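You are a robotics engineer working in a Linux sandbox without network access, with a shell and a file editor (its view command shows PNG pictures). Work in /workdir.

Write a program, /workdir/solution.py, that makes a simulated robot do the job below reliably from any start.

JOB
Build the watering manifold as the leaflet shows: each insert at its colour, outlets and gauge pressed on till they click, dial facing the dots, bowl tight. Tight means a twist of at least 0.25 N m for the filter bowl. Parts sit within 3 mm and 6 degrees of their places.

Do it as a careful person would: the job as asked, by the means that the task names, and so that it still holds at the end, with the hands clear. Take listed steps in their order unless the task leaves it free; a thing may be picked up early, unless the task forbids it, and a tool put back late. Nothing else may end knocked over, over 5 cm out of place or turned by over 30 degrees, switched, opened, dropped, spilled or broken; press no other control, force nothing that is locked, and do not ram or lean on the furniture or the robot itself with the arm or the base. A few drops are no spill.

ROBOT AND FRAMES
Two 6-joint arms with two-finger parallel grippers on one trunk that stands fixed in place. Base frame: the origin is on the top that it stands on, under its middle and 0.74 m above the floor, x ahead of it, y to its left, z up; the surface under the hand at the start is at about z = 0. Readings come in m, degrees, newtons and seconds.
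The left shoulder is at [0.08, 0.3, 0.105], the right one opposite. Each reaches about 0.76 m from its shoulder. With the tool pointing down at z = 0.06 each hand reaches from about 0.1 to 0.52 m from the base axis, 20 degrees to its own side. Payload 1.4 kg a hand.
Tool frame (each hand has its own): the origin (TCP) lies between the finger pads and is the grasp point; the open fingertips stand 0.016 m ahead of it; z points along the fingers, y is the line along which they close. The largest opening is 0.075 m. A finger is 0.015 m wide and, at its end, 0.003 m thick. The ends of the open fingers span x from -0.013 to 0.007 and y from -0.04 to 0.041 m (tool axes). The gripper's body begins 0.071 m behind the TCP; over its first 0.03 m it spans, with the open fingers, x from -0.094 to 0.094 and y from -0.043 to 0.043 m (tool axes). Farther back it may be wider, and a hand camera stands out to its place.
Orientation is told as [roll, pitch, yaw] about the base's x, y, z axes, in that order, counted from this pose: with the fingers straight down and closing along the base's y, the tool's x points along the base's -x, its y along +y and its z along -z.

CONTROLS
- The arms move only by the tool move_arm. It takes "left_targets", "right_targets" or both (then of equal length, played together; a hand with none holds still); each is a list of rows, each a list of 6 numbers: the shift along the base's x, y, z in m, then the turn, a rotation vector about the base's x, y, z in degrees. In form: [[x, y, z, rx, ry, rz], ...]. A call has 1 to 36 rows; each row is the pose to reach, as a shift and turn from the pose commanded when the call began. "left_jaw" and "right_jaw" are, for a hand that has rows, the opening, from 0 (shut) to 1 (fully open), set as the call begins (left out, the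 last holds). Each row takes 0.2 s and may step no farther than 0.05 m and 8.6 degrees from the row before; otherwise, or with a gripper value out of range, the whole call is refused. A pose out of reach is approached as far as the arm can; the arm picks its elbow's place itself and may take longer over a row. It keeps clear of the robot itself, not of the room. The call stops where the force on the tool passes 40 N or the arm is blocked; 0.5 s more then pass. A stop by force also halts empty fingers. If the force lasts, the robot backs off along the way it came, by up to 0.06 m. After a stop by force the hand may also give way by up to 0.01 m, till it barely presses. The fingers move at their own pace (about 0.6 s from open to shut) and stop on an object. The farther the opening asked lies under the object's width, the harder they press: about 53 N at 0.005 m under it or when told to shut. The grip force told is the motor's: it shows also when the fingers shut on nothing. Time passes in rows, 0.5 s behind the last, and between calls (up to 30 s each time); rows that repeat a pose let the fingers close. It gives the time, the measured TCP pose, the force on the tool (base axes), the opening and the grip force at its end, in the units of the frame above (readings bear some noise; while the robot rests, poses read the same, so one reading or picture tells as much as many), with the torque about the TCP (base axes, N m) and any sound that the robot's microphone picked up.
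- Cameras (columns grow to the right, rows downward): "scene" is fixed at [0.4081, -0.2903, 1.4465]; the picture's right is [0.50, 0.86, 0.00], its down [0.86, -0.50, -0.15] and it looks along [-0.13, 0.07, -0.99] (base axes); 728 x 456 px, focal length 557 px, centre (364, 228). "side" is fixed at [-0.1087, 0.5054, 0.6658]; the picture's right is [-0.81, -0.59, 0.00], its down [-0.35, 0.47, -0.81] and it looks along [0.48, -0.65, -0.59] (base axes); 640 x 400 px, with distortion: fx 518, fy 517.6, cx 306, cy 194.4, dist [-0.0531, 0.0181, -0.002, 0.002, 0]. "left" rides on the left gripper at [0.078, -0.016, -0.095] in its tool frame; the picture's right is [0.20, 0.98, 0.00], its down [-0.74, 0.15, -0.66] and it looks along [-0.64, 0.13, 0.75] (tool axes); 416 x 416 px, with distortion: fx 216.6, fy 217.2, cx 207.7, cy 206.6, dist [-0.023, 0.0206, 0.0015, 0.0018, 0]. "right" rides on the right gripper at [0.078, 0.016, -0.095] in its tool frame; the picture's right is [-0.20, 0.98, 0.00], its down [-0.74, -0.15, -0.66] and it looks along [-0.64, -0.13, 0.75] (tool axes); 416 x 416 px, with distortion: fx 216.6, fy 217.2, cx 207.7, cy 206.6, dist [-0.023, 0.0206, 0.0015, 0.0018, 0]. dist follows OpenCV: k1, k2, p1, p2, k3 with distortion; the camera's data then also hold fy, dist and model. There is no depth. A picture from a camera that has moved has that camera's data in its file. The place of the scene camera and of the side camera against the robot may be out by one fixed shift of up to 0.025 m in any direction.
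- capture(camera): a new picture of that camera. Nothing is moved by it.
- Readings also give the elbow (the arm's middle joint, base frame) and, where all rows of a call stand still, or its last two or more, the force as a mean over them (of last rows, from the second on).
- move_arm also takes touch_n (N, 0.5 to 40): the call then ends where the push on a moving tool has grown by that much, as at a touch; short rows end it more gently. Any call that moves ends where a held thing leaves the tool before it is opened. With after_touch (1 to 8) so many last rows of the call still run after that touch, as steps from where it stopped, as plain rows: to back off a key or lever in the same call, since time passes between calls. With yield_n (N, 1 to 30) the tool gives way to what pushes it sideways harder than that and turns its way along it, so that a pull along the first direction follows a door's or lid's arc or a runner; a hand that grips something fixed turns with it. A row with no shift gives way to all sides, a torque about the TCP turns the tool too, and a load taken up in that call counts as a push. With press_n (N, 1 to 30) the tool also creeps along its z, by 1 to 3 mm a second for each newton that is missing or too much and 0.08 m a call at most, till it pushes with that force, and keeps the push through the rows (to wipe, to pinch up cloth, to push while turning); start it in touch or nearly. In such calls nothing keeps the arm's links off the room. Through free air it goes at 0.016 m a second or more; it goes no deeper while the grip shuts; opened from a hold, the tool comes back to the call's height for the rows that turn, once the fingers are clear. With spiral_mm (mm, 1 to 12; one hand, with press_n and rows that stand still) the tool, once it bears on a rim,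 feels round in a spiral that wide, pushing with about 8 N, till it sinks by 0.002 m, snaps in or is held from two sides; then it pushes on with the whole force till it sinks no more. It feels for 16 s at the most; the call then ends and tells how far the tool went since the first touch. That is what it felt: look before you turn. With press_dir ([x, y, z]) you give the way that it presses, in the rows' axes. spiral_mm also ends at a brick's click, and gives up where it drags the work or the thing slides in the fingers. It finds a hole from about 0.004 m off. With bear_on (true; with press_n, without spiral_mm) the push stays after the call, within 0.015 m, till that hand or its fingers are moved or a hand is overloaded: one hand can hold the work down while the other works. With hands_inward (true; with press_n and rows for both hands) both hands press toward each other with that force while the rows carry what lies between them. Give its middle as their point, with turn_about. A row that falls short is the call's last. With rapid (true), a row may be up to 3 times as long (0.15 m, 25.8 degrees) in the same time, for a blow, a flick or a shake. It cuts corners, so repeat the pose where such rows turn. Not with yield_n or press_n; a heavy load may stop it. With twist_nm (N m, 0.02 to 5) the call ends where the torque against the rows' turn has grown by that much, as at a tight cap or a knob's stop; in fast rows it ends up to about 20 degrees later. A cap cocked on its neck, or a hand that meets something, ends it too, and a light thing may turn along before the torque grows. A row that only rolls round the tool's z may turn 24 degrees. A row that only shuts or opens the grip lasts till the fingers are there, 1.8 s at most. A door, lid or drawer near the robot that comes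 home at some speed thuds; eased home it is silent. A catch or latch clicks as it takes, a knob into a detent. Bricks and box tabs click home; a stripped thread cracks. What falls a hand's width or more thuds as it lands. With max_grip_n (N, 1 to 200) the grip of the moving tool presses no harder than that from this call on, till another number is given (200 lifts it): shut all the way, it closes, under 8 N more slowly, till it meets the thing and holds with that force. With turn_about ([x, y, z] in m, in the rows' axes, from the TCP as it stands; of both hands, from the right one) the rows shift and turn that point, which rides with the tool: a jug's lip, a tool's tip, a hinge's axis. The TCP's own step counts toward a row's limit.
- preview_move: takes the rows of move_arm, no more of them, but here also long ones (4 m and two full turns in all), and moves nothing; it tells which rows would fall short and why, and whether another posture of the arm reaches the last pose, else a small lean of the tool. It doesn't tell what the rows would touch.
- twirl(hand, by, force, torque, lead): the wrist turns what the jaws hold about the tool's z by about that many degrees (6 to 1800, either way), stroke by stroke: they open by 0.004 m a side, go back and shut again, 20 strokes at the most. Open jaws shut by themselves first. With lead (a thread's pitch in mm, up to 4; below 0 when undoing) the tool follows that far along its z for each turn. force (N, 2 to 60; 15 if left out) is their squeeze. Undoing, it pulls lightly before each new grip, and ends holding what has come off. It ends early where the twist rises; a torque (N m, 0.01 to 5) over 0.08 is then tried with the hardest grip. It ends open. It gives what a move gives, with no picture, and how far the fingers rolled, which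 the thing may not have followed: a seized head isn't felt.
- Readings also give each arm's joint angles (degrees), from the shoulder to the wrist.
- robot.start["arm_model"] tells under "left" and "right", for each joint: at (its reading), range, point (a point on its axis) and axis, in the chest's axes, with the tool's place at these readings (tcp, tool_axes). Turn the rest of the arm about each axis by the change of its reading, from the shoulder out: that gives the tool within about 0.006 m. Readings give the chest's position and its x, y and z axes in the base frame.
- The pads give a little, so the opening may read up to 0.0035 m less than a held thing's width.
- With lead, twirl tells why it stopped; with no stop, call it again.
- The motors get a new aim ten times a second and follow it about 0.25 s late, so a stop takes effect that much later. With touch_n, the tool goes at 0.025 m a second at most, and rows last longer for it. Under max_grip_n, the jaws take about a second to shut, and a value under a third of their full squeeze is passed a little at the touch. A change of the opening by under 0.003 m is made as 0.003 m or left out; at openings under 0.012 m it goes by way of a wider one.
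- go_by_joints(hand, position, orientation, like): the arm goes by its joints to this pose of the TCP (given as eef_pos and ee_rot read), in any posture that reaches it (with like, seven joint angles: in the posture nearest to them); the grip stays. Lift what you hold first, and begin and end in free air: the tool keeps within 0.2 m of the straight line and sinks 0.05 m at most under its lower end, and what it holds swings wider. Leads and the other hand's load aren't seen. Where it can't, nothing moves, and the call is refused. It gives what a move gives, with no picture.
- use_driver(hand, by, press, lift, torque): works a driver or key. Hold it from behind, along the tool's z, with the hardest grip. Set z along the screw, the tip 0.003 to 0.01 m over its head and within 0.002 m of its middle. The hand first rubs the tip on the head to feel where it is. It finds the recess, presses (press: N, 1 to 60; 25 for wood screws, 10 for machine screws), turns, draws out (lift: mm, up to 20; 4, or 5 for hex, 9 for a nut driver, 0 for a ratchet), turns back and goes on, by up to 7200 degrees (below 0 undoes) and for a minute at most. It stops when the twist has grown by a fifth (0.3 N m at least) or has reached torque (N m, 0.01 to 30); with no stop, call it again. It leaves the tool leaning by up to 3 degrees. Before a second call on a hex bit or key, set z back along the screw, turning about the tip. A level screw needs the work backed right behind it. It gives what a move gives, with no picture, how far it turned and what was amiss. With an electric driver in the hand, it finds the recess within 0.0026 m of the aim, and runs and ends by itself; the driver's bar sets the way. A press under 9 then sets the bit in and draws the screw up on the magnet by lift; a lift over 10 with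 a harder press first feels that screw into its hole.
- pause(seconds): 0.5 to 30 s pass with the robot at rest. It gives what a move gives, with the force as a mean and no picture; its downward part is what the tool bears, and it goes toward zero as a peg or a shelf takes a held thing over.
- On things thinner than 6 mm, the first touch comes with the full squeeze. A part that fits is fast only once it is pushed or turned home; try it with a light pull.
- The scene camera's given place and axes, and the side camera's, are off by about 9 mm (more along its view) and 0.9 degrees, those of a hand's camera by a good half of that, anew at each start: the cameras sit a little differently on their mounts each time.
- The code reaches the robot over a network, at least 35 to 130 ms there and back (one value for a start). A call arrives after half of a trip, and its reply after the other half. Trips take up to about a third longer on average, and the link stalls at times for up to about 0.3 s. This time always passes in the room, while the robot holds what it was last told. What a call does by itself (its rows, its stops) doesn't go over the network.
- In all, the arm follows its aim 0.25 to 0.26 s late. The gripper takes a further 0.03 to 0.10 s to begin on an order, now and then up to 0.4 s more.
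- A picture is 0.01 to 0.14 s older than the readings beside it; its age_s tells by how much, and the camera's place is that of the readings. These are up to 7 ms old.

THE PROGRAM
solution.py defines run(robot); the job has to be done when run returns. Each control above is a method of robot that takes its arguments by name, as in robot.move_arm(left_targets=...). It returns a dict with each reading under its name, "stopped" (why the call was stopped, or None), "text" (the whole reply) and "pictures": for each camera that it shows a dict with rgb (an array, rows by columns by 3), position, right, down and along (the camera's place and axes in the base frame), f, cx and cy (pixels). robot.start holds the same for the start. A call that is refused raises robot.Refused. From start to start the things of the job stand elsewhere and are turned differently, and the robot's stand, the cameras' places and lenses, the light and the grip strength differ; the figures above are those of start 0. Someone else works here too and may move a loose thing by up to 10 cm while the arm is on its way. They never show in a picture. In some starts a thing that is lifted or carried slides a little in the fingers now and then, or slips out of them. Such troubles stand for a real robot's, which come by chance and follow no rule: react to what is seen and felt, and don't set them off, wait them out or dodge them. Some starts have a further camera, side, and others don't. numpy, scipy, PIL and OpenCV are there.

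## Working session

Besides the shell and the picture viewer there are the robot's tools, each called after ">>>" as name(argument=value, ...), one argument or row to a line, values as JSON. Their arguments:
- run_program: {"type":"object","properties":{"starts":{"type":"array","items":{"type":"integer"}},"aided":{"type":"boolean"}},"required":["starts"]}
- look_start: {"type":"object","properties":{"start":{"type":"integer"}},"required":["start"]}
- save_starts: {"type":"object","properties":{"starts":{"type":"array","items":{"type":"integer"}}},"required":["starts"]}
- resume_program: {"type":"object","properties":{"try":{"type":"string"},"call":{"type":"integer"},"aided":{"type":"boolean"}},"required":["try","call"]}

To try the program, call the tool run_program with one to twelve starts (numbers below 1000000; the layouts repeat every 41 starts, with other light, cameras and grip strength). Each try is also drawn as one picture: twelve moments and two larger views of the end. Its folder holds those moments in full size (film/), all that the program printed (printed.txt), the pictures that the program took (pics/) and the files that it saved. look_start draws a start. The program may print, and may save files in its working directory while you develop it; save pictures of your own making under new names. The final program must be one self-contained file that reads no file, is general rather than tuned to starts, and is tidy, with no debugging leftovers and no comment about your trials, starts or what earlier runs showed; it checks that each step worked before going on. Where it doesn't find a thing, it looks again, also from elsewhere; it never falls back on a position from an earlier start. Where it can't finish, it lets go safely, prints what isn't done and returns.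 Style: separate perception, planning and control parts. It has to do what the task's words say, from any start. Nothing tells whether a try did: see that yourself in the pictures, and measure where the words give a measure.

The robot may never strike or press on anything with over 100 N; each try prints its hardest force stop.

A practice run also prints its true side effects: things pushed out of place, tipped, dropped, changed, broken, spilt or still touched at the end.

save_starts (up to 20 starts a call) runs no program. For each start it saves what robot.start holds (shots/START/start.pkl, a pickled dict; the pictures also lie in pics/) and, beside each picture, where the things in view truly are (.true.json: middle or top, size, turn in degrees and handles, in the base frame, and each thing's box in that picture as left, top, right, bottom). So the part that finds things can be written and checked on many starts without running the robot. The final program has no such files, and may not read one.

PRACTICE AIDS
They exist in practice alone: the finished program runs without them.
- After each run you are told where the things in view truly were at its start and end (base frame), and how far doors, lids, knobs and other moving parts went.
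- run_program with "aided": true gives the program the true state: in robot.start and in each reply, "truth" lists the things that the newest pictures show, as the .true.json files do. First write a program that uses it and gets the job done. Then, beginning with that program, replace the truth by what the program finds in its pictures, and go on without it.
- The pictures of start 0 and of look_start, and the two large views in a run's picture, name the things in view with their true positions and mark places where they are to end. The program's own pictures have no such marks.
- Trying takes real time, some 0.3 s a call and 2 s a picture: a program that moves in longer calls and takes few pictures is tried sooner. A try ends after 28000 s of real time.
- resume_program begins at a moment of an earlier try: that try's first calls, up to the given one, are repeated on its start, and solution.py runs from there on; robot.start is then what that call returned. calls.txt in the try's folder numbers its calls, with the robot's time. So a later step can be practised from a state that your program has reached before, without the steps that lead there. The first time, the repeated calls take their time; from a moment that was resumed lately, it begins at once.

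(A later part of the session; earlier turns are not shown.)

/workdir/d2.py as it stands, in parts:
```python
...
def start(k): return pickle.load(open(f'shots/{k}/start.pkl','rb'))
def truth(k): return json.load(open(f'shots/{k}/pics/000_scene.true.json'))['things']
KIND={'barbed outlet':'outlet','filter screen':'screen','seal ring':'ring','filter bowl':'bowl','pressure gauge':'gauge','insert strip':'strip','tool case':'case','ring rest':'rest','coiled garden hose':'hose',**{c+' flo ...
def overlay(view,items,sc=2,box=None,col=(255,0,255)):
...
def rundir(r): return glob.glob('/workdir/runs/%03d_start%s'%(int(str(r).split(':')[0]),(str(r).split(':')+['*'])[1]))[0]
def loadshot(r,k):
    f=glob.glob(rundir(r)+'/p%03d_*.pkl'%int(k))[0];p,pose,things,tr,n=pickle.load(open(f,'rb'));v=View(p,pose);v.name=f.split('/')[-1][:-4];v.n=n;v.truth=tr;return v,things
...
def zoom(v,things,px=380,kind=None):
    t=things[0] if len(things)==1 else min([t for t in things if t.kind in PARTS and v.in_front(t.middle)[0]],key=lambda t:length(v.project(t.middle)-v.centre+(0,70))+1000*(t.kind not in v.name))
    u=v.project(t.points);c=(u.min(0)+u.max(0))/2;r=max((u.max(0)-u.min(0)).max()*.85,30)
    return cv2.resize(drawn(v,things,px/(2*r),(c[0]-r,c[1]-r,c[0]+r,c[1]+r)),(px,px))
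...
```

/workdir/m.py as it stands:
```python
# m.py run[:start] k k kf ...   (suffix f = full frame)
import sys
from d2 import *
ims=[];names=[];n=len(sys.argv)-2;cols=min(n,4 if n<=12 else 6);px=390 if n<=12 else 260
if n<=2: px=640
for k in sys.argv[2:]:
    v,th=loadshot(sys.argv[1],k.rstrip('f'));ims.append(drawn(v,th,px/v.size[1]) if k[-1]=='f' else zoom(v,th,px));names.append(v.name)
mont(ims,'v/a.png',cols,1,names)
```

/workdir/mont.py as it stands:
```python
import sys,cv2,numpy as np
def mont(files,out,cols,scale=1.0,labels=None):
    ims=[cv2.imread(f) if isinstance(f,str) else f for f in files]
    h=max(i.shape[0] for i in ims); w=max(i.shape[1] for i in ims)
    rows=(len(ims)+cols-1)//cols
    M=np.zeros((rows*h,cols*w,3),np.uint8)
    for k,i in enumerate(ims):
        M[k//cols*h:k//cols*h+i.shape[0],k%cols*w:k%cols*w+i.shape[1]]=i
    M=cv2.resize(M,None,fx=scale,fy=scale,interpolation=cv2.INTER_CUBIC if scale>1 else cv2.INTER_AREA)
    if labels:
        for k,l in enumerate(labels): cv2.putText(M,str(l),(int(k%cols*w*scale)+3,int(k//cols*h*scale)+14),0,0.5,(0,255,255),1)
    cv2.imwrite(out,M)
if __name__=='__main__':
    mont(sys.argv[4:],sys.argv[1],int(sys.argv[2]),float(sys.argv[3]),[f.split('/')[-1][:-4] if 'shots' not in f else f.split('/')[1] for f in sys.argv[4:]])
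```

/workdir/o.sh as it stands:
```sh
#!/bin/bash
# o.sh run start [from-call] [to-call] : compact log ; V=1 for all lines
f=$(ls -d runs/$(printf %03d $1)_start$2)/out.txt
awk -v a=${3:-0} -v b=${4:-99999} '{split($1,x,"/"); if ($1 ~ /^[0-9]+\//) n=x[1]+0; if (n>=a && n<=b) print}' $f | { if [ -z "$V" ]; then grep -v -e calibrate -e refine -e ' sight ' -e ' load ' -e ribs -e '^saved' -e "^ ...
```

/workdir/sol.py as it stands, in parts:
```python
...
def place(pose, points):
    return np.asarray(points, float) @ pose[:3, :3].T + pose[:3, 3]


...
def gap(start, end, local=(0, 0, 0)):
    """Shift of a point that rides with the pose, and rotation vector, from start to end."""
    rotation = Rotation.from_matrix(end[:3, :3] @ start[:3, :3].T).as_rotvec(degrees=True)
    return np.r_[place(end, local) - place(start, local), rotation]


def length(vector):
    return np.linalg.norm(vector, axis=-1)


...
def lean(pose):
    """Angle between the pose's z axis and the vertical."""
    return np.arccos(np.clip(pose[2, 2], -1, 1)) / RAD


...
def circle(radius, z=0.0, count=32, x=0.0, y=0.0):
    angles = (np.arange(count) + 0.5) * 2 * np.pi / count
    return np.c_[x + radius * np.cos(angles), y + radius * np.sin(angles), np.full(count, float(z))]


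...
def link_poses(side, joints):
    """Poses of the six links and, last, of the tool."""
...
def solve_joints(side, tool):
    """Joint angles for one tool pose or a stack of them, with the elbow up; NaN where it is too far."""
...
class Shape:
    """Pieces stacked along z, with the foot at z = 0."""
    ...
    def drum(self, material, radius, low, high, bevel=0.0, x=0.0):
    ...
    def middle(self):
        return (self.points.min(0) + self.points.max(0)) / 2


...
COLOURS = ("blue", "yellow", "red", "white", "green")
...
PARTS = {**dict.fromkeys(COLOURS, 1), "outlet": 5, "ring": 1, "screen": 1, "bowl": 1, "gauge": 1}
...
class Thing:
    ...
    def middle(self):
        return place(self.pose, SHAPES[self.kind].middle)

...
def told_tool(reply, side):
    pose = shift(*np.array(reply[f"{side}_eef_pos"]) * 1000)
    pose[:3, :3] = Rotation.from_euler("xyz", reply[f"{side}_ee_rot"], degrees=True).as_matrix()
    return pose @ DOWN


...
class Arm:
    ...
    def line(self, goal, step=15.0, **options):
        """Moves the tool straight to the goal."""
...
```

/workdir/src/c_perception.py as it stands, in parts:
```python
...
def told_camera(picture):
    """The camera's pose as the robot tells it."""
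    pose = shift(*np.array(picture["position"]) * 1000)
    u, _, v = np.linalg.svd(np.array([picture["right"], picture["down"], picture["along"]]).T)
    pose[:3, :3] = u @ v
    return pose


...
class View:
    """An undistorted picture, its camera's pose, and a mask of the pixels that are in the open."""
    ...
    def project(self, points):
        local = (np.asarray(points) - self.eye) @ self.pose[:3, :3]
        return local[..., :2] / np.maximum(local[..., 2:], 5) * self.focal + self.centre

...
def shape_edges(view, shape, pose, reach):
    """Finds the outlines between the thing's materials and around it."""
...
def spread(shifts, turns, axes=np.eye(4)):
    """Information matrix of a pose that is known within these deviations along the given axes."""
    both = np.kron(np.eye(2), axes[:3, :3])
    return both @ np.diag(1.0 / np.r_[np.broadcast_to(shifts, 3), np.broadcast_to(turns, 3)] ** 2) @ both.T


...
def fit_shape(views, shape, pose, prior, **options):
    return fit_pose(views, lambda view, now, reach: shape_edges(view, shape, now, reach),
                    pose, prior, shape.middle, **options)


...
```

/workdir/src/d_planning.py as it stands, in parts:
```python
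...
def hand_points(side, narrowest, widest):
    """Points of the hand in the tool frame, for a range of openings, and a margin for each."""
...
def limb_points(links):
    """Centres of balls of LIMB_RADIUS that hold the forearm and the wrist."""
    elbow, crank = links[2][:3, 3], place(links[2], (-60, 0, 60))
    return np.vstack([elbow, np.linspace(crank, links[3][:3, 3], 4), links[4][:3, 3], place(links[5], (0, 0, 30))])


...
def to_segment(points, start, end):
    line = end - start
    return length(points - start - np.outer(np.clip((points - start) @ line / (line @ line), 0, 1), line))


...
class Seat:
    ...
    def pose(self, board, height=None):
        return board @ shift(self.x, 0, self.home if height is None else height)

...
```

View /workdir/v/a.png

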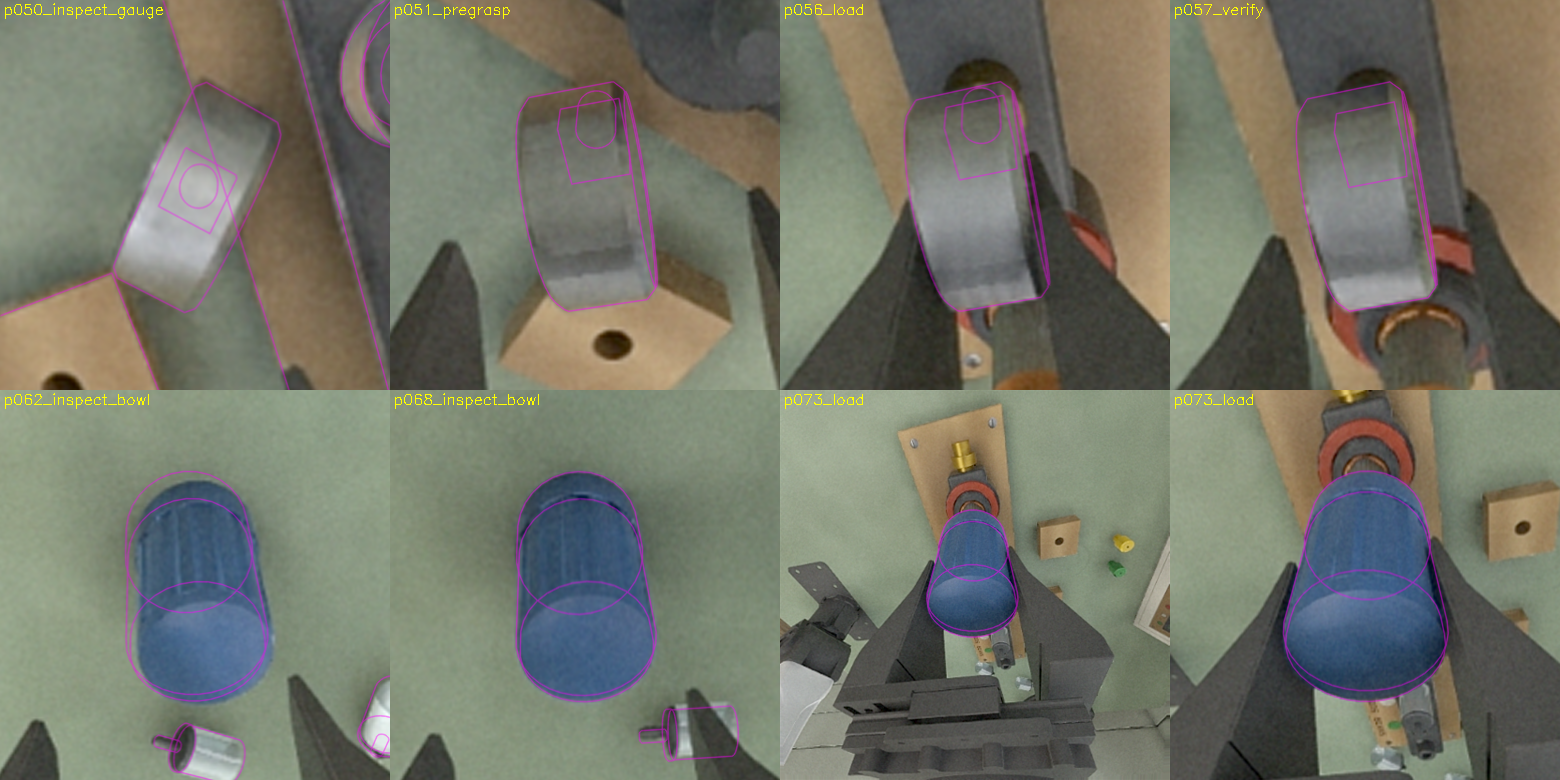

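```bash
cd /workdir; ./o.sh 23 7 | grep -v -e push -e gripped -e 'pregrasp' -e deliver| cut -c1-130 | awk '{k=$2 $3 $4; c[k]++; if (c[k]<4 || $2=="=====") print}' | head -70; V=1 ./o.sh 23 1 628 640 | grep -e refine -e ribs; V=1 ./o.sh 23 9 121 160; python3 - <<'E'
import pickle
L=pickle.load(open('/workdir/runs/023_start8/calls.pkl','rb'))
for n in (331,332): print(L[n][2]['right_joint angles'],L[n][2]['right_eef_pos'],L[n][2]['right_elbow'])
E
```

```text
32/56s ===== blue insert
35/66s fetch [500.8 -354.3 7.8] 90 9.01 ((r -110 90) (r 46 0)) [20.7 0 5.3] 30
56/99s set down [0.8 1.3 0.1 0.3 0 0.] [-0.4 -2.4 1.7]
62/106s fetch [132.4 101.9 7.8] 90 4.43 ((r 46 0)) [-16.3 0 29.2] 30
83/137s lowered [-0.7 0.8 7.3] [0.4 0.8 1.2]
89/142s fastened False [-0.7 -2.5 0.3]
93/146s verify blue insert [0 -0.1 12.2 0 0 0.1] 2 0.0488 ()
93/146s SETBACK it isn't seen in its place
100/164s SETBACK the hand can't get at it
104/173s SETBACK the hand can't get at it
108/182s SETBACK the hand can't get at it
121/213s ===== red insert
124/217s SETBACK it isn't where it was seen
131/232s SETBACK it isn't where it was seen
177/325s ===== outlet at the blue dot
183/339s fetch [338.3 -486.1 22.5] 0.0469 2.25 ((r 0 0)) [-1 0 40.] 43
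206/369s lowered [-0.2 1.7 2.2] [0.9 -0.2 1.5]
 # 210 move_arm {'heard': 'snap'}
213/376s fastened True [-0.4 1.4 -4.3]
218/381s verify outlet at the blue dot [-0.2 0.8 -3.6 0.5 -0.2 5.1] 81 0.723 ((outlet [342 -175 69.] 0 -17))
218/381s fetch [330.1 -173.7 64.9] 0.488 2.48 ((r 0 0)) [-1 0 40.] 43
235/398s fastened False [-0.3 1.6 -4.3]
240/403s verify outlet at the blue dot [-0.3 0.7 -3.4 0.5 -0.3 -2.5] 77 0.681 ((outlet [342 -175 69.] 0 -17))
240/403s fetch [329.9 -173.6 65.1] 0.549 2.47 ((r 0 0)) [-1 0 40.] 43
257/421s fastened False [0 1.4 -4.]
261/424s verify outlet at the blue dot [-0.2 0.9 -3.7 0.6 -0.4 2.1] 81 0.717 ((outlet [342 -175 69.] 0 -17))
261/424s fetch [330.1 -173.6 64.8] 0.701 2.49 ((r 0 0)) [-1 0 40.] 43
281/444s fastened False [-0.3 1.7 -4.5]
285/448s fetch [330.1 -173.6 64.7] 0.335 2.47 ((r 0 0)) [-1 0 40.] 43
302/465s fastened False [0 1.7 -4.2]
306/468s fetch [330.1 -173.7 65.] 0.678 2.48 ((r 0 0)) [-1 0 40.] 43
322/486s fastened False [-0.1 1.6 -3.9]
326/489s fetch [330.1 -173.7 65.1] 0.593 2.48 ((r 0 0)) [-1 0 40.] 43
343/507s fastened False [0 1.6 -4.2]
347/511s fetch [330.1 -173.8 65.2] 0.6 2.47 ((r 0 0)) [-1 0 40.] 43
364/529s fastened False [-0.2 1.8 -4.6]
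368/533s ===== outlet at the red dot
379/557s fetch [268.3 -529.5 13.5] 89.6 3.71 ((r 40 0)) [-20.3 0 33.] 43
401/587s lowered [0.9 0.4 -0.2] [-0.3 -0.3 0.6]
 # 405 move_arm {'heard': 'snap'}
408/594s fastened True [0.1 0 -5.8]
419/615s fetch [308.5 -640.4 15.5] 90 3.63 ((r 40 0)) [-20.3 0 33.] 43
445/653s lowered [3.9 7 28.5] [-9.4 4.4 15.6]
449/656s fastened False [3.2 7.2 31.5]
449/656s SETBACK it doesn't go in
465/673s lowered [5.1 8 28.6] [-9 4.5 16.3]
469/676s fastened False [4.6 8.1 31.4]
469/676s SETBACK it doesn't go in
480/689s lowered [5.1 8.4 28.4] [-9.3 4.6 16.]
484/693s fastened False [4.3 8.6 31.3]
484/693s SETBACK it doesn't go in
499/708s lowered [5.2 8.9 28.9] [-8.6 5 16.8]
503/712s fastened False [3.9 9.1 31.1]
513/724s lowered [5.3 8.1 28.8] [-10 3.6 16.5]
517/727s fastened False [5.1 8.3 31.3]
531/742s lowered [4.7 8.6 28.4] [-8.5 5.4 14.4]
535/746s fastened False [3.9 9.2 31.2]
536/747s ===== seal ring
550/759s lowered [0.7 -0.6 17.2] [-0.1 0.1 0.1]
554/762s verify seal ring [0 0 0 0 0 0.] 0 0 ()
561/781s fetch [225.5 -9.5 11.9] 0.0981 3.08 ((r 0 0)) [0 -23.7 19.] 21.5
583/804s lowered [0.4 -0.2 14.8] [1.5 1.8 1.8]
588/808s verify seal ring [-0.6 -0.7 -0.1 1.2 1.1 3.6] 92 0.538 ((ring [341 -54 45.] 0 -112))
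588/808s ===== filter screen
591/812s fetch [149.1 -211 36.7] 0.32 2.43 ((r -12 0)) [10.6 0 64.8] 37
615/840s lowered [0.4 -0.1 2.9] [0.1 0.2 1.2]
617/841s fastened True [2.8 -3.1 2.7]
621/845s verify filter screen [-0.1 -0.2 0.6 0.2 0.5 -2.3] 96 0.881 ((screen [342 -55 77.] 0 -150) (ring [341 -54 45.] 0 -112))
621/845s ===== gauge
632/869s fetch [525.2 -210.7 11.8] 89.8 8.54 ((r 54 0) (r -12 0)) [-35.4 0 39.] 57
633/828s ribs 0.013867899 0.0036838164
633/828s refine bowl [216.8 35.1 25.4] lean 90 False 56 0.378
633/828s refine rest [226.4 -54.4 5.5] lean 0 False 97 0.915
633/828s ribs 0.013867899 0.0036838164
633/828s refine bowl [216.8 35.1 25.4] lean 90 False 56 0.378
640/844s ribs 0.017074812 0.0033309134
640/844s refine bowl [217.2 35.8 25.4] lean 90 False 59 0.399
640/844s refine rest [228.2 -55.5 5.5] lean 0 False 92 0.868
640/844s ribs 0.017074812 0.0033309134
640/844s refine bowl [217.2 35.8 25.4] lean 90 False 59 0.399
121/184s refine red [92.6 -633.1 8.5] lean 90 False 54 0.915
121/184s fetch [92.4 -633.6 7.5] 90 4.01 ((r 46 0)) [-16.3 0 29.2] 30
125/191s pregrasp [-3.6 -1.8 -1 -0.2 0 -0.6] 51 0.944
130/196s gripped 15.5 [-0.4 -0.3 0 0.2 0.1 0.1] [0.9 0 0.9]
133/198s load [0.1 -0.2 0.9 0.3 6.7 0.3] 30 0.667 15.5
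133/198s deliver 3.48 ((r 40 0))
136/205s load [-6.5 -0.8 5.9 -0.3 -9 -0.4] 40 0.769 15.5
136/205s sight (243 0.931 [0.2 -1.7 -0.2 -0.2 0.2 -0.3])
139/207s load [0.2 -0.2 0.4 0 1.9 -0.] 40 0.8 15.3
139/207s sight (254 0.937 [0.3 1.5 -0.7 0.1 0.1 0.3])
146/212s load [0 -0.3 0.4 0.1 0.4 0.2] 38 0.745 15.3
146/212s sight (252 0.955 [-0.2 0.1 0.3 -0.1 0.1 0.])
150/216s aligned [0.1 -0.5 0.5 -0.3 0.2 -0.2]
151/217s lowered [-0.2 -0.8 7.] [0.1 -0.4 0.2]
152/218s push 5 [-0.3 -4.2 0.8] 2.22 [0 1.7 5.]
153/220s push 10 [0.2 -5.3 -0.9] 2.58 [2.4 0.1 11.3]
156/222s load [-0.1 -0.1 0.2 0 -0.4 0.] 38 0.745 15.3
156/222s sight (244 0.931 [-0.3 0.5 -0.1 0.1 0.1 0.])
156/222s fastened False [0.2 -4.4 2.2]
160/225s sight (252 0.947 [-0.2 0 -0.6 0 0.4 0.1])
160/225s verify red insert [0 0 0 0 0 0.] 0 0 ()
160/225s SETBACK it isn't seen in its place
[-35.4, 15.0, 0.0, 129.5, 61.2, 137.4, -51.5] [0.1267, -0.5259, 0.062] [0.132, -0.3509, 0.3601]
[-35.4, 15.0, 0.0, 129.5, 61.1, 137.4, -51.5] [0.1264, -0.526, 0.0619] [0.132, -0.3509, 0.3601]
```

```bash
cd /workdir; ls runs/023_start9/*.jpg | sed 's/.*\///' | head -30| tr '\n' ' ' | sed 's/.jpg//g'; echo;  ls runs/023_start7/*.jpg | sed 's/.*\///' | head -30| tr '\n' ' ' | sed 's/.jpg//g'; python3 m.py 23:9 19 20 21 22 24 25 26 26f; cp v/a.png v/b.png;  python3 m.py 23:7 7 8 9 10 12 13 14 14f; python3 -c "
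import cv2,numpy as np
cv2.imwrite('/workdir/v/a.png',np.vstack([cv2.imread('/workdir/v/b.png'),cv2.imread('/workdir/v/a.png')]))"
```

```text
p001_survey p002_survey p003_inspect_blue p004_pregrasp p005_load p006_load p007_load p008_load p009_load p010_verify p011_inspect_red p012_pregrasp p013_load p014_load p015_inspect_red p016_pregrasp p017_load p018_load p019_inspect_red p020_pregrasp p021_load p022_load p023_load p024_load p025_load p026_verify p027_survey p028_inspect_red p029_inspect_red p030_inspect_red 
p001_survey p002_survey p003_inspect_blue p004_pregrasp p005_load p006_load p007_inspect_blue p008_pregrasp p009_load p010_load p011_load p012_load p013_load p014_verify p015_survey p016_inspect_blue p017_inspect_blue p018_inspect_blue p019_inspect_blue p020_inspect_blue p021_inspect_blue p022_inspect_red p023_survey p024_inspect_red p025_survey p026_inspect_red p027_survey p028_inspect_red p029_survey p030_inspect_red 
```

View /workdir/v/a.png

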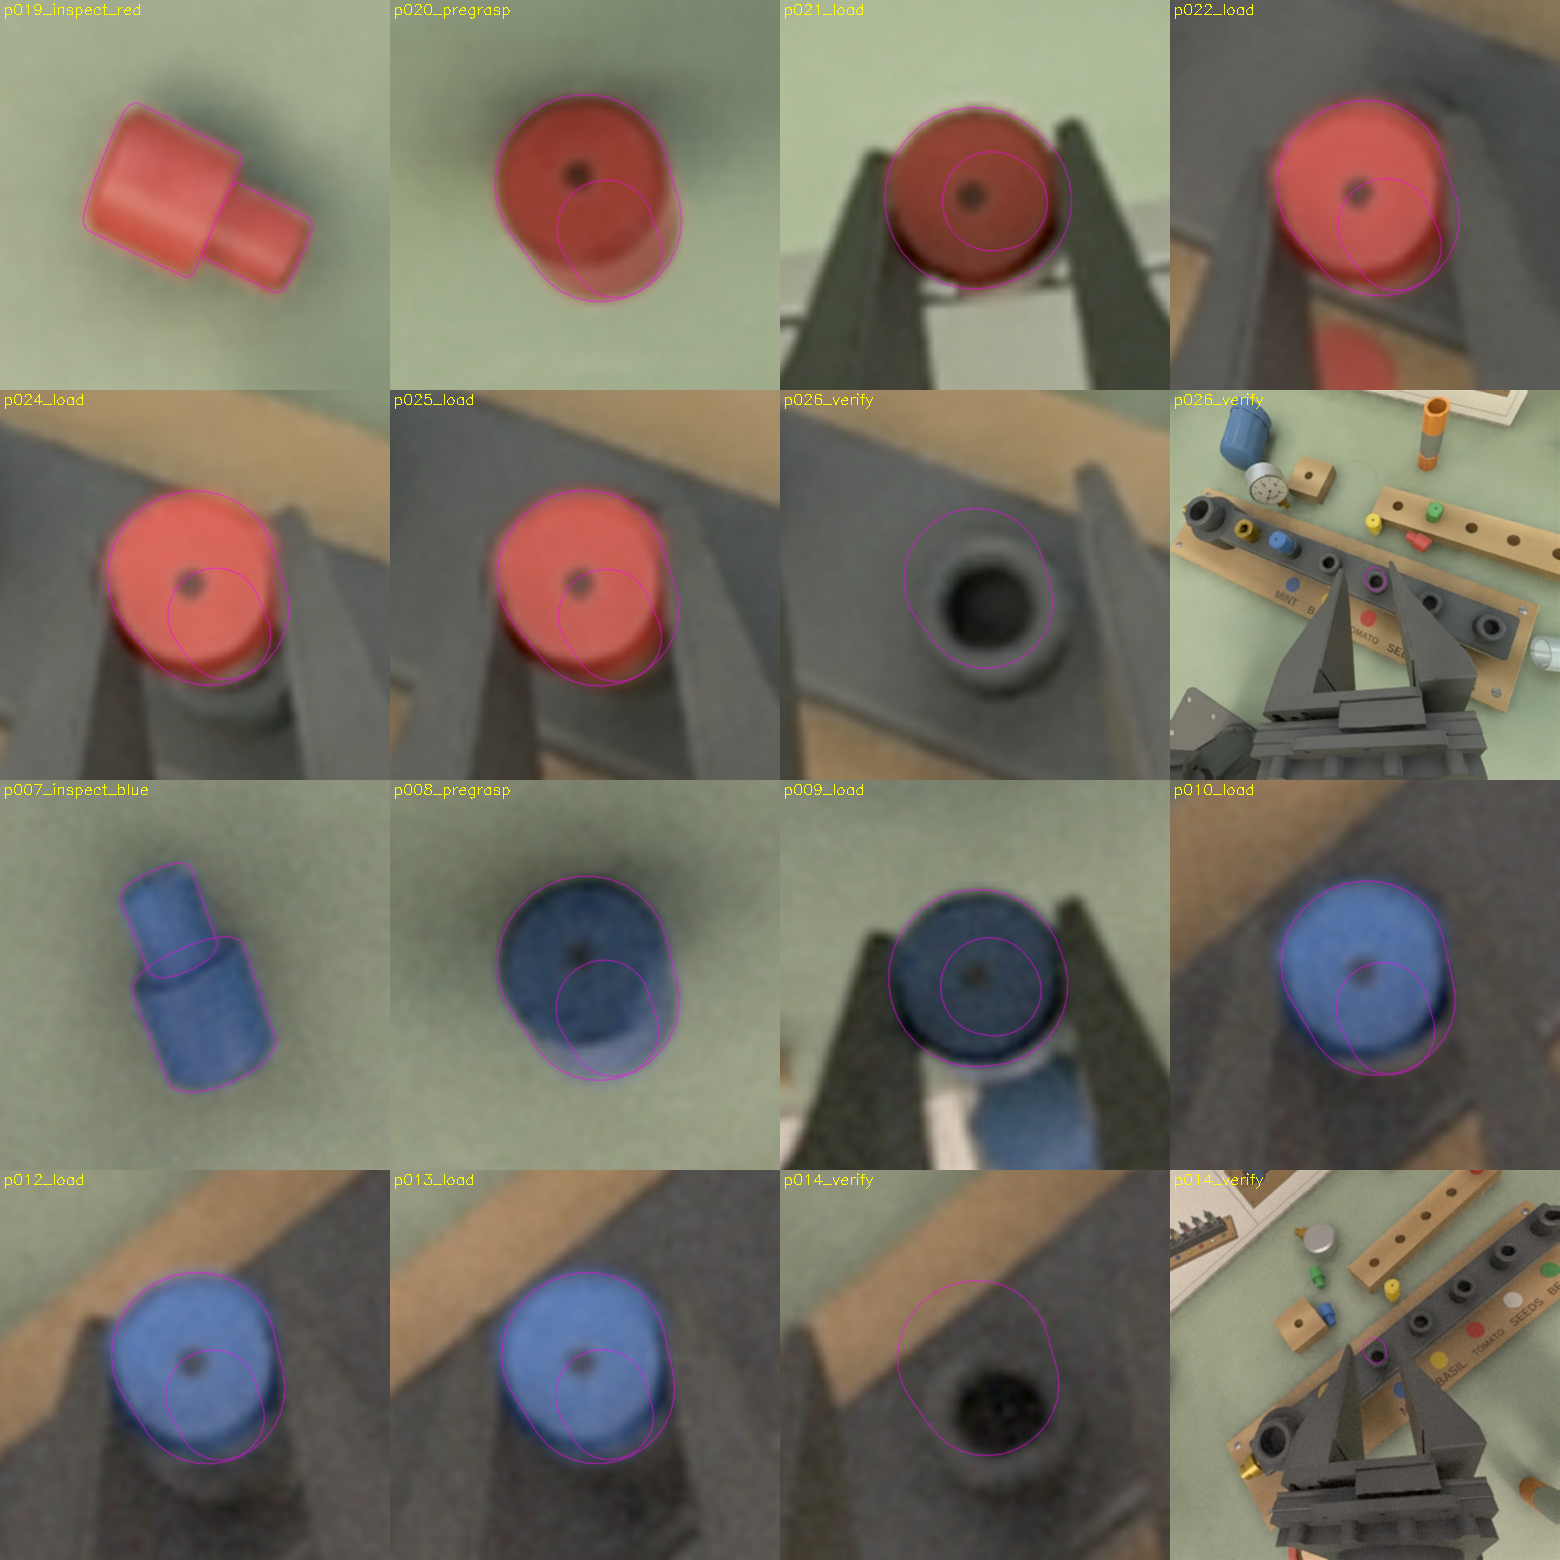

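```bash
cd /workdir
python3 - <<'E'
from d2 import *
import collections
C=collections.defaultdict(list)
for k in range(41):
    for t in truth(k):
        kind=KIND.get(t['name'])
        if kind in PARTS:
            C['insert' if kind in COLOURS else kind].append((k,kind,round(t['tilt']),round(t['centre'][2]*1000)))
for kind,L in C.items():
    print(kind,len(L),sorted(collections.Counter((round(a[2]/5)*5,a[3]) for a in L).items()))
print([a for a in C['insert'] if 8<a[2]<84 or 96<a[2]<170])
print([a for a in C['gauge'] if 8<a[2]<84 or 96<a[2]<170])
print(json.dumps([t for t in truth(8) if 'gauge' in t['name']]))
E
```

```text
insert 205 [((0, 14), 151), ((0, 20), 39), ((35, 14), 1), ((90, 8), 12), ((90, 9), 2)]
screen 41 [((0, 35), 41)]
ring 41 [((0, 11), 41)]
outlet 205 [((0, 27), 33), ((90, 15), 170), ((90, 16), 2)]
bowl 41 [((90, 25), 41)]
gauge 41 [((0, 34), 9), ((65, 17), 1), ((90, 10), 29), ((100, 16), 1), ((100, 19), 1)]
[(36, 'white', 36, 14)]
[(0, 'gauge', 67, 17), (13, 'gauge', 101, 19), (23, 'gauge', 100, 16)]
[{"name": "pressure gauge", "centre": [0.393, -0.267, 0.034], "size": [0.044, 0.02, 0.067], "yaw": 43.0, "tilt": 0, "foot_top_z": [0.0, 0.067], "box": [369, 163, 384, 182]}]
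```

```bash
cd /workdir; python3 - <<'E'
from d2 import *
q=np.array([-35.4,15,129.5,61.2,47.4,-51.5])
L=link_poses('right',q);print([l[:3,3].round() for l in L])
pts=place(L[-1],hand_points('right',62,62)[0]);lim=limb_points(L)
d=to_segment(pts,*lim[[1,4]]);print(d.min(),hand_points('right',62,62)[0][d.argmin()],pts[d.argmin()],lim)
d=to_segment(pts,L[1][:3,3],L[2][:3,3]);print(d.min())
L=pickle.load(open('/workdir/runs/023_start8/calls.pkl','rb'))
for n in range(328,337): print(n+1,L[n][0],L[n][2].get('right_joint angles'),L[n][2].get('right_ee_rot'),L[n][2].get('right_contact_force'),[k for k in L[n][2] if 'leant' in k])
E
ls runs/023_start8/film; grep -rl leant runs/*/out.txt
```

```text
[array([  60., -300.,  105.]), array([  76., -312.,  105.]), array([ 132., -351.,  360.]), array([ 288., -462.,  195.]), array([ 262., -443.,  129.]), array([ 262., -443.,  129.]), array([ 126., -526.,   62.])]
86.83090226633703 [   4.  -27. -130.] [ 223.86 -494.38  146.43] [[ 132.   -351.17  360.  ]
 [ 200.22 -399.65  346.  ]
 [ 229.41 -420.39  295.8 ]
 [ 258.6  -441.13  245.59]
 [ 287.79 -461.88  195.39]
 [ 261.63 -443.29  128.71]
 [ 241.66 -456.19  110.41]]
141.54835264182645
329 capture None None None []
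330 move_arm [-35.3, 14.4, 0.0, 129.3, 62.3, 137.0, -50.9] [-6.9, 51.8, 23.7] [0.2, 1.0, 0.9] []
331 move_arm [-35.6, 14.7, 0.0, 129.0, 62.3, 137.2, -51.0] [-6.9, 52.0, 23.5] [0.5, 0.5, -0.1] []
332 move_arm [-35.4, 15.0, 0.0, 129.5, 61.2, 137.4, -51.5] [-6.9, 52.1, 24.2] [0.2, 0.0, 2.1] ['the right forearm leant on something, up to 8 N']
333 move_arm [-35.4, 15.0, 0.0, 129.5, 61.1, 137.4, -51.5] [-7.1, 52.0, 24.0] [-0.1, 0.1, 2.6] ['the right forearm leant on something, up to 8 N']
334 move_arm [-35.3, 11.4, 0.0, 127.1, 67.5, 137.3, -51.2] [-6.8, 52.1, 24.1] [-0.3, -1.1, -1.2] ['the right forearm leant on something, up to 7 N']
335 move_arm [-81.6, -18.0, 0.0, 114.3, 65.9, 83.5, -33.1] [-4.7, -18.4, -46.7] [-0.7, -0.5, 1.2] []
336 pause [-81.6, -18.0, 0.0, 114.3, 65.9, 83.5, -33.1] [-4.7, -18.4, -46.7] [0.5, 0.2, 1.0] []
337 capture None None None []
00_0s.png
01_20s.png
02_50s.png
03_73s.png
04_98s.png
05_127s.png
06_174s.png
07_223s.png
08_277s.png
09_345s.png
10_452s.png
11_513s.png
runs/023_start8/out.txt
```

```bash
cd /workdir; python3 - <<'E'
from d2 import *
ims=[]
for k in (0,2,3,4,5,6,7,8,9,10):
    S=start(k)
    if 'side' not in S['pictures']: continue
    p=S['pictures']['side'];v=View(p,told_camera(p))
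    for side in('left','right'):
        q=solve_joints(side,told_tool(S,side));L=link_poses(side,q);c=v.project(L[4][:3,3]);r=150*v.focal[0]/length(L[4][:3,3]-v.eye)*1.3
        box=(c[0]-r,c[1]-r,c[0]+r,c[1]+r);sc=500/(2*r);im=cv2.resize(overlay(v,[],sc,box),(500,500))
        P=lambda x:tuple(((v.project(x)-box[:2])*sc).astype(int))
        for b in limb_points(L): cv2.circle(im,P(b),int(42*v.focal[0]/length(b-v.eye)*sc),(255,0,255),1)
        cv2.line(im,P(L[4][:3,3]),P(place(L[4],(90,0,0))),(0,0,255),2);cv2.line(im,P(L[4][:3,3]),P(place(L[4],(-90,0,0))),(255,0,0),2)
        ims.append(im)
mont(ims[:6],'v/a.png',3,1)
E
```

```text
(no output)
```

View /workdir/v/a.png

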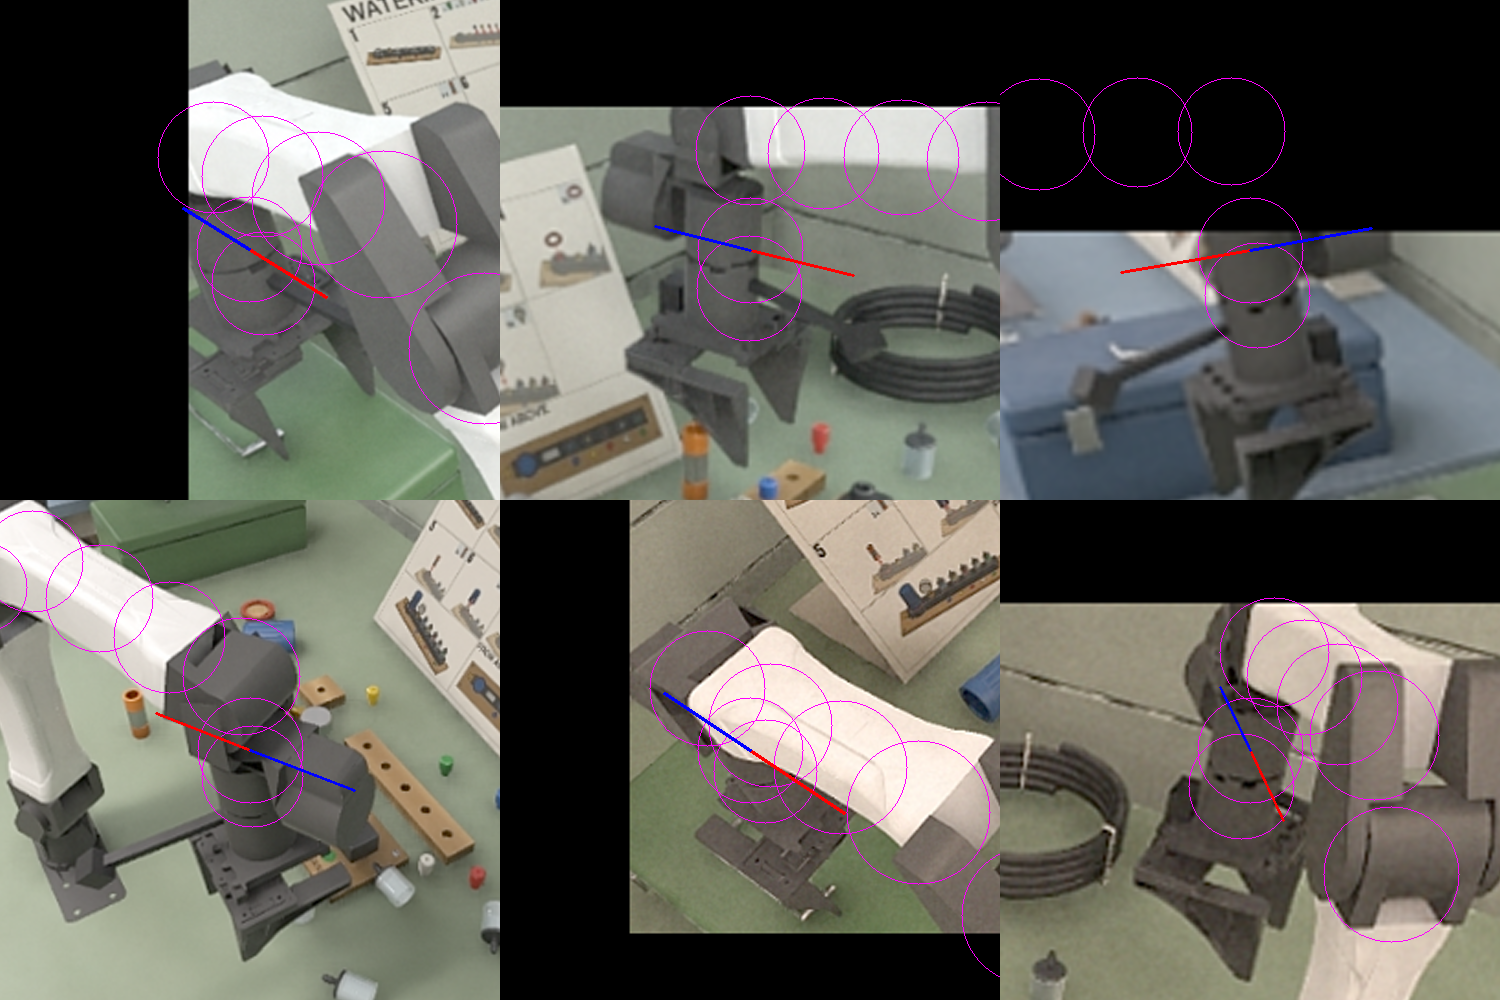

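```bash
cd /workdir; cat t13.py; python3 - <<'E'
from d2 import *
ims=[]
for r,k in (('23:1',50),('23:1',51),('23:1',54),('23:1',55),('23:8',20),('23:8',26),('23:1',59),('23:1',52)):
    v,th=loadshot(r,k);ims.append(zoom(v,th,390))
mont(ims,'v/a.png',4,1)
E
```

```text
# fit model dims over shots
from d2 import *
import sys,sol
def make(kind,d):
    if kind=='gauge':
        rs,bs,zb,hb,bev,rf,yf=d
        shape = Shape().drum("brass", rs, 0, zb, bs).block("brass", (-hb, -hb, zb), (hb, hb, 24))
        dial = shift(z=45) @ turn(0, 90);case = Shape().drum("steel", 22, -10, 10, bev)
        shape.pieces.append(Piece("steel", place(dial, case.points), 45))
        return shape.face("white", place(dial, circle(rf, yf)), (0, -1, 0))
    if kind=='bowl':
        b0,z1,r2,z2,r3,b3=d
        return Shape().drum("blue", 25.5, 0, z1, b0).drum("blue", r2, z1, z2).drum("blue", r3, 60, 77, b3)
    if kind=='screen':
        r,z1,z2,rm,b=d
        return Shape().drum("orange", r, 0, z1,b).drum("mesh", rm, z1, z2).drum("orange", r, z2, 70,b)
D={'gauge':[4.8,1,14,7,1.2,19.8,10],'bowl':[.8,20,24.3,70,23,3],'screen':[12,20,50,11.7,.3]}
if __name__=='__main__':
  for kind,ks in(('gauge',(21,22,23,24)),('bowl',(38,39,40,41)),('screen',(9,10,11,12,19,20))):
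    data=[]
    for k in ks:
        v,th=loadshot(21,k);data.append([v,[t for t in th if t.kind==kind][-1].pose])
    def score(d,upd=False):
        S=make(kind,d);tot=0;sh=[]
        for e in data:
            f=fit_shape([e[0]],S,e[1],spread(5,3),reaches=(2,2));E=shape_edges(e[0],S,f.pose,2)
            tot+=(np.exp(-(E.offsets/.5)**2)*(E.weights>.1)).sum()/len(E.offsets);sh.append(round(f.share,2))
            if upd:e[1]=f.pose
        return tot,sh
    d=np.array(D[kind],float);best=score(d,True);best=score(d,True);print(kind,best)
    for step in(1,.5,.25,.25):
        for i in range(len(d)):
            for sg in(1,-1):
                e=d.copy();e[i]=max(e[i]+sg*step,0.01);s=score(e)
                if s[0]>best[0]+.003: d,best=e,s
        score(d,True)
    print(d,best)
```

View /workdir/v/a.png

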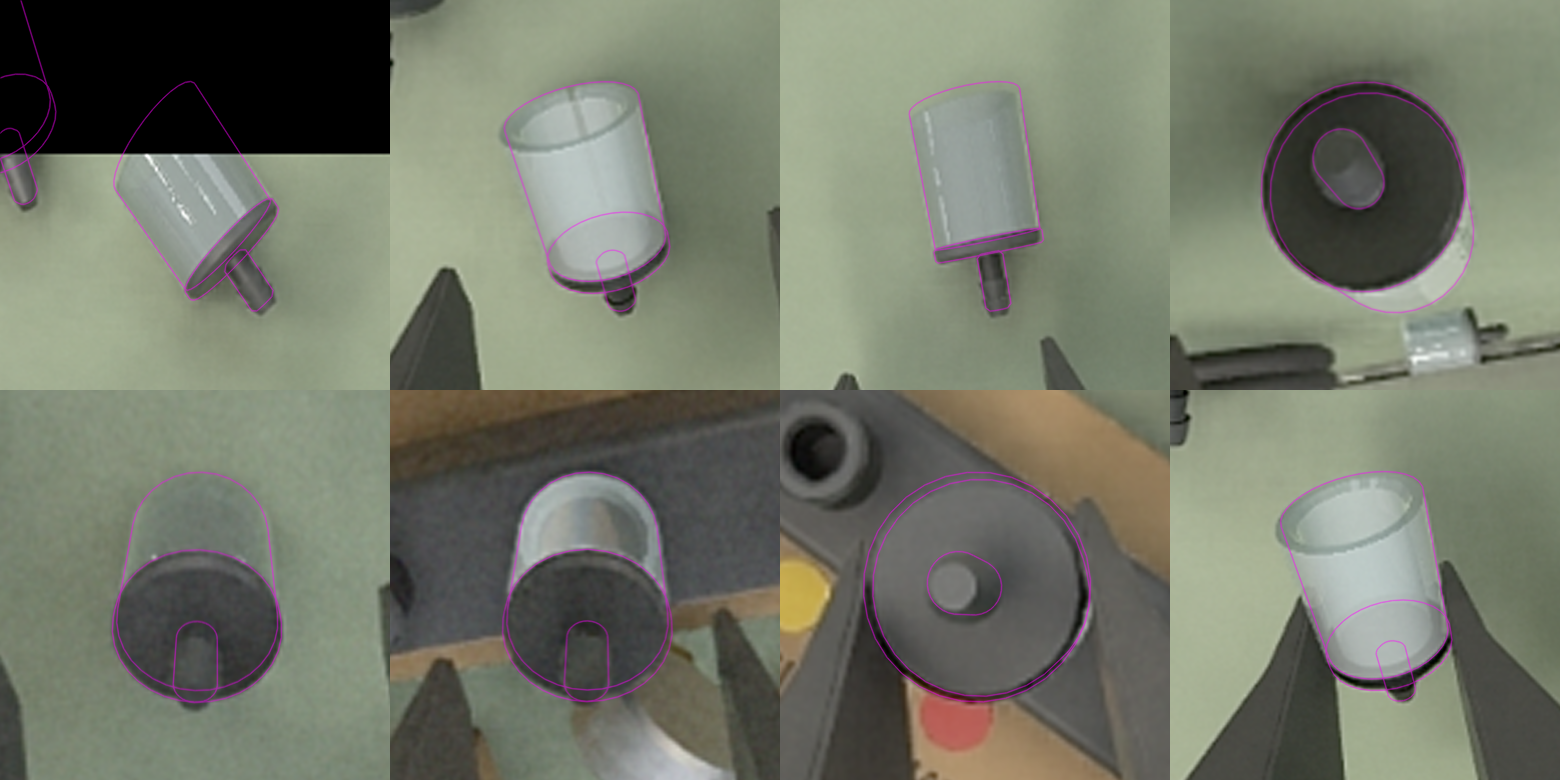

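```bash
cd /workdir; cat > t13.py <<'E'
# fit model dims over shots with z pinned
from d2 import *
import sys,sol,re
def make(kind,d,sunk,c):
    if kind=='outlet':
        rg,rc,z1,z2,rb,zt,b1,b2,b0=d
        return Shape().drum("glass", rg, 0, z1,b0).drum("dark", rc, z1, z2, b1).drum("dark", rb, z2, zt, b2)
    if kind=='insert':
        rs,rb,z1,z2,b0,b1=d
        S=Shape().drum(c, rs, 0, z1, b0).drum(c, rb, z1, z2, b1)
        return Shape(S.pieces[1:]) if sunk else S
D={'outlet':[14.5,15,34,37.5,3.6,54,.5,1,.1],'insert':[5.2,8.5,12,28,.7,.7]}
def collect(kind,runs):
    data=[]
    for r in runs:
        for f in sorted(glob.glob(rundir(r)+'/p*_[pv][re][er][gi]*.pkl')):
            v,th=loadshot(r,f.split('/')[-1][1:4]);t=th[0]
            if (t.kind if t.kind not in COLOURS else 'insert')!=kind: continue
            l=lean(t.pose);p=t.pose.copy()
            if l<10:
                z=min((0,6,42 if kind=='outlet' else 43),key=lambda z:abs(z-p[2,3]))
                if abs(z-p[2,3])>5: continue
                p[2,3]=z
            else: p[2,3]+={'outlet':14.8,'insert':8.5}[kind]-t.middle[2]
            f=fit_shape([v],t.shape,p,spread((3,3,.05),(1,1,5)))
            if f.share>.5 and not any(length(e[1][:3,3]-p[:3,3])<3 and length(e[0].eye-v.eye)<10 for e in data): data.append([v,f.pose,t.sunk,t.kind])
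    return data
if __name__=='__main__':
    kind=sys.argv[1];data=collect(kind,['23:1','23:7','23:8','23:9']);print(len(data),[round(lean(e[1])) for e in data])
    def score(d,upd=False):
        tot=0;sh=[]
        for e in data:
            S=make(kind,d,e[2],e[3]);f=fit_shape([e[0]],S,e[1],spread((3,3,.05),(1,1,5)),reaches=(2,2));E=shape_edges(e[0],S,f.pose,2)
            tot+=(np.exp(-(E.offsets/.5)**2)*(E.weights>.1)).sum()/len(E.offsets)/len(data);sh.append(round(f.share,2))
            if upd:e[1]=f.pose
        return tot,sh
    d=np.array(D[kind],float);best=score(d,True);best=score(d,True);print(kind,best)
    for step in(1,.5,.25,.25,.12):
        for i in range(len(d)):
            for sg in(1,-1):
                e=d.copy();e[i]=max(e[i]+sg*step,0.01);s=score(e)
                if s[0]>best[0]+.001: d,best=e,s
        best=score(d,True)
    print(d,best)
    print('free z',[round(gap(e[1],fit_shape([e[0]],make(kind,d,e[2],e[3]),e[1],spread(6,(1,1,5))).pose)[2],1) for e in data])
E
python3 t13.py outlet & python3 t13.py insert; wait
```

```text
15 [1, 1, 0, 1, 91, 91, 0, 1, 1, 1, 1, 1, 91, 89, 90]
insert (np.float64(0.7227602476475302), [0.98, 0.92, 0.92, 1.0, 0.83, 0.94, 0.98, 0.86, 0.96, 0.96, 0.98, 0.96, 0.9, 0.83, 0.74])
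[ 5.2   8.5  12.37 28.    1.2   0.7 ] (np.float64(0.7492721446828486), [1.0, 0.94, 0.88, 1.0, 0.79, 0.94, 0.96, 0.9, 0.98, 0.94, 0.96, 0.94, 0.95, 0.93, 0.76])
free z [np.float64(0.1), np.float64(-0.2), np.float64(-0.4), np.float64(0.6), np.float64(-0.6), np.float64(0.8), np.float64(0.6), np.float64(0.5), np.float64(-0.1), np.float64(1.2), np.float64(-0.1), np.float64(-0.7), np.float64(-0.2), np.float64(-2.8), np.float64(-1.6)]
18 [1, 0, 89, 90, 1, 0, 0, 92, 92, 2, 0, 2, 0, 1, 0, 0, 91, 93]
outlet (np.float64(0.47336235341350197), [0.62, 0.65, 0.73, 0.84, 0.55, 0.61, 0.58, 0.81, 0.77, 0.62, 0.71, 0.76, 0.77, 0.54, 0.64, 0.66, 0.68, 0.83])
[14.75 14.88 34.38 36.    3.1  54.25  0.5   0.75  1.85] (np.float64(0.684998192532546), [0.81, 0.92, 0.73, 0.96, 0.92, 0.81, 0.8, 0.87, 0.82, 0.66, 0.89, 0.74, 0.92, 0.72, 0.92, 0.94, 0.85, 0.83])
free z [np.float64(-0.2), np.float64(0.4), np.float64(-0.0), np.float64(-0.1), np.float64(-0.7), np.float64(0.3), np.float64(0.0), np.float64(-0.5), np.float64(-1.5), np.float64(0.2), np.float64(0.9), np.float64(1.7), np.float64(0.6), np.float64(-0.7), np.float64(-0.2), np.float64(-0.1), np.float64(0.5), np.float64(-0.4)]
```

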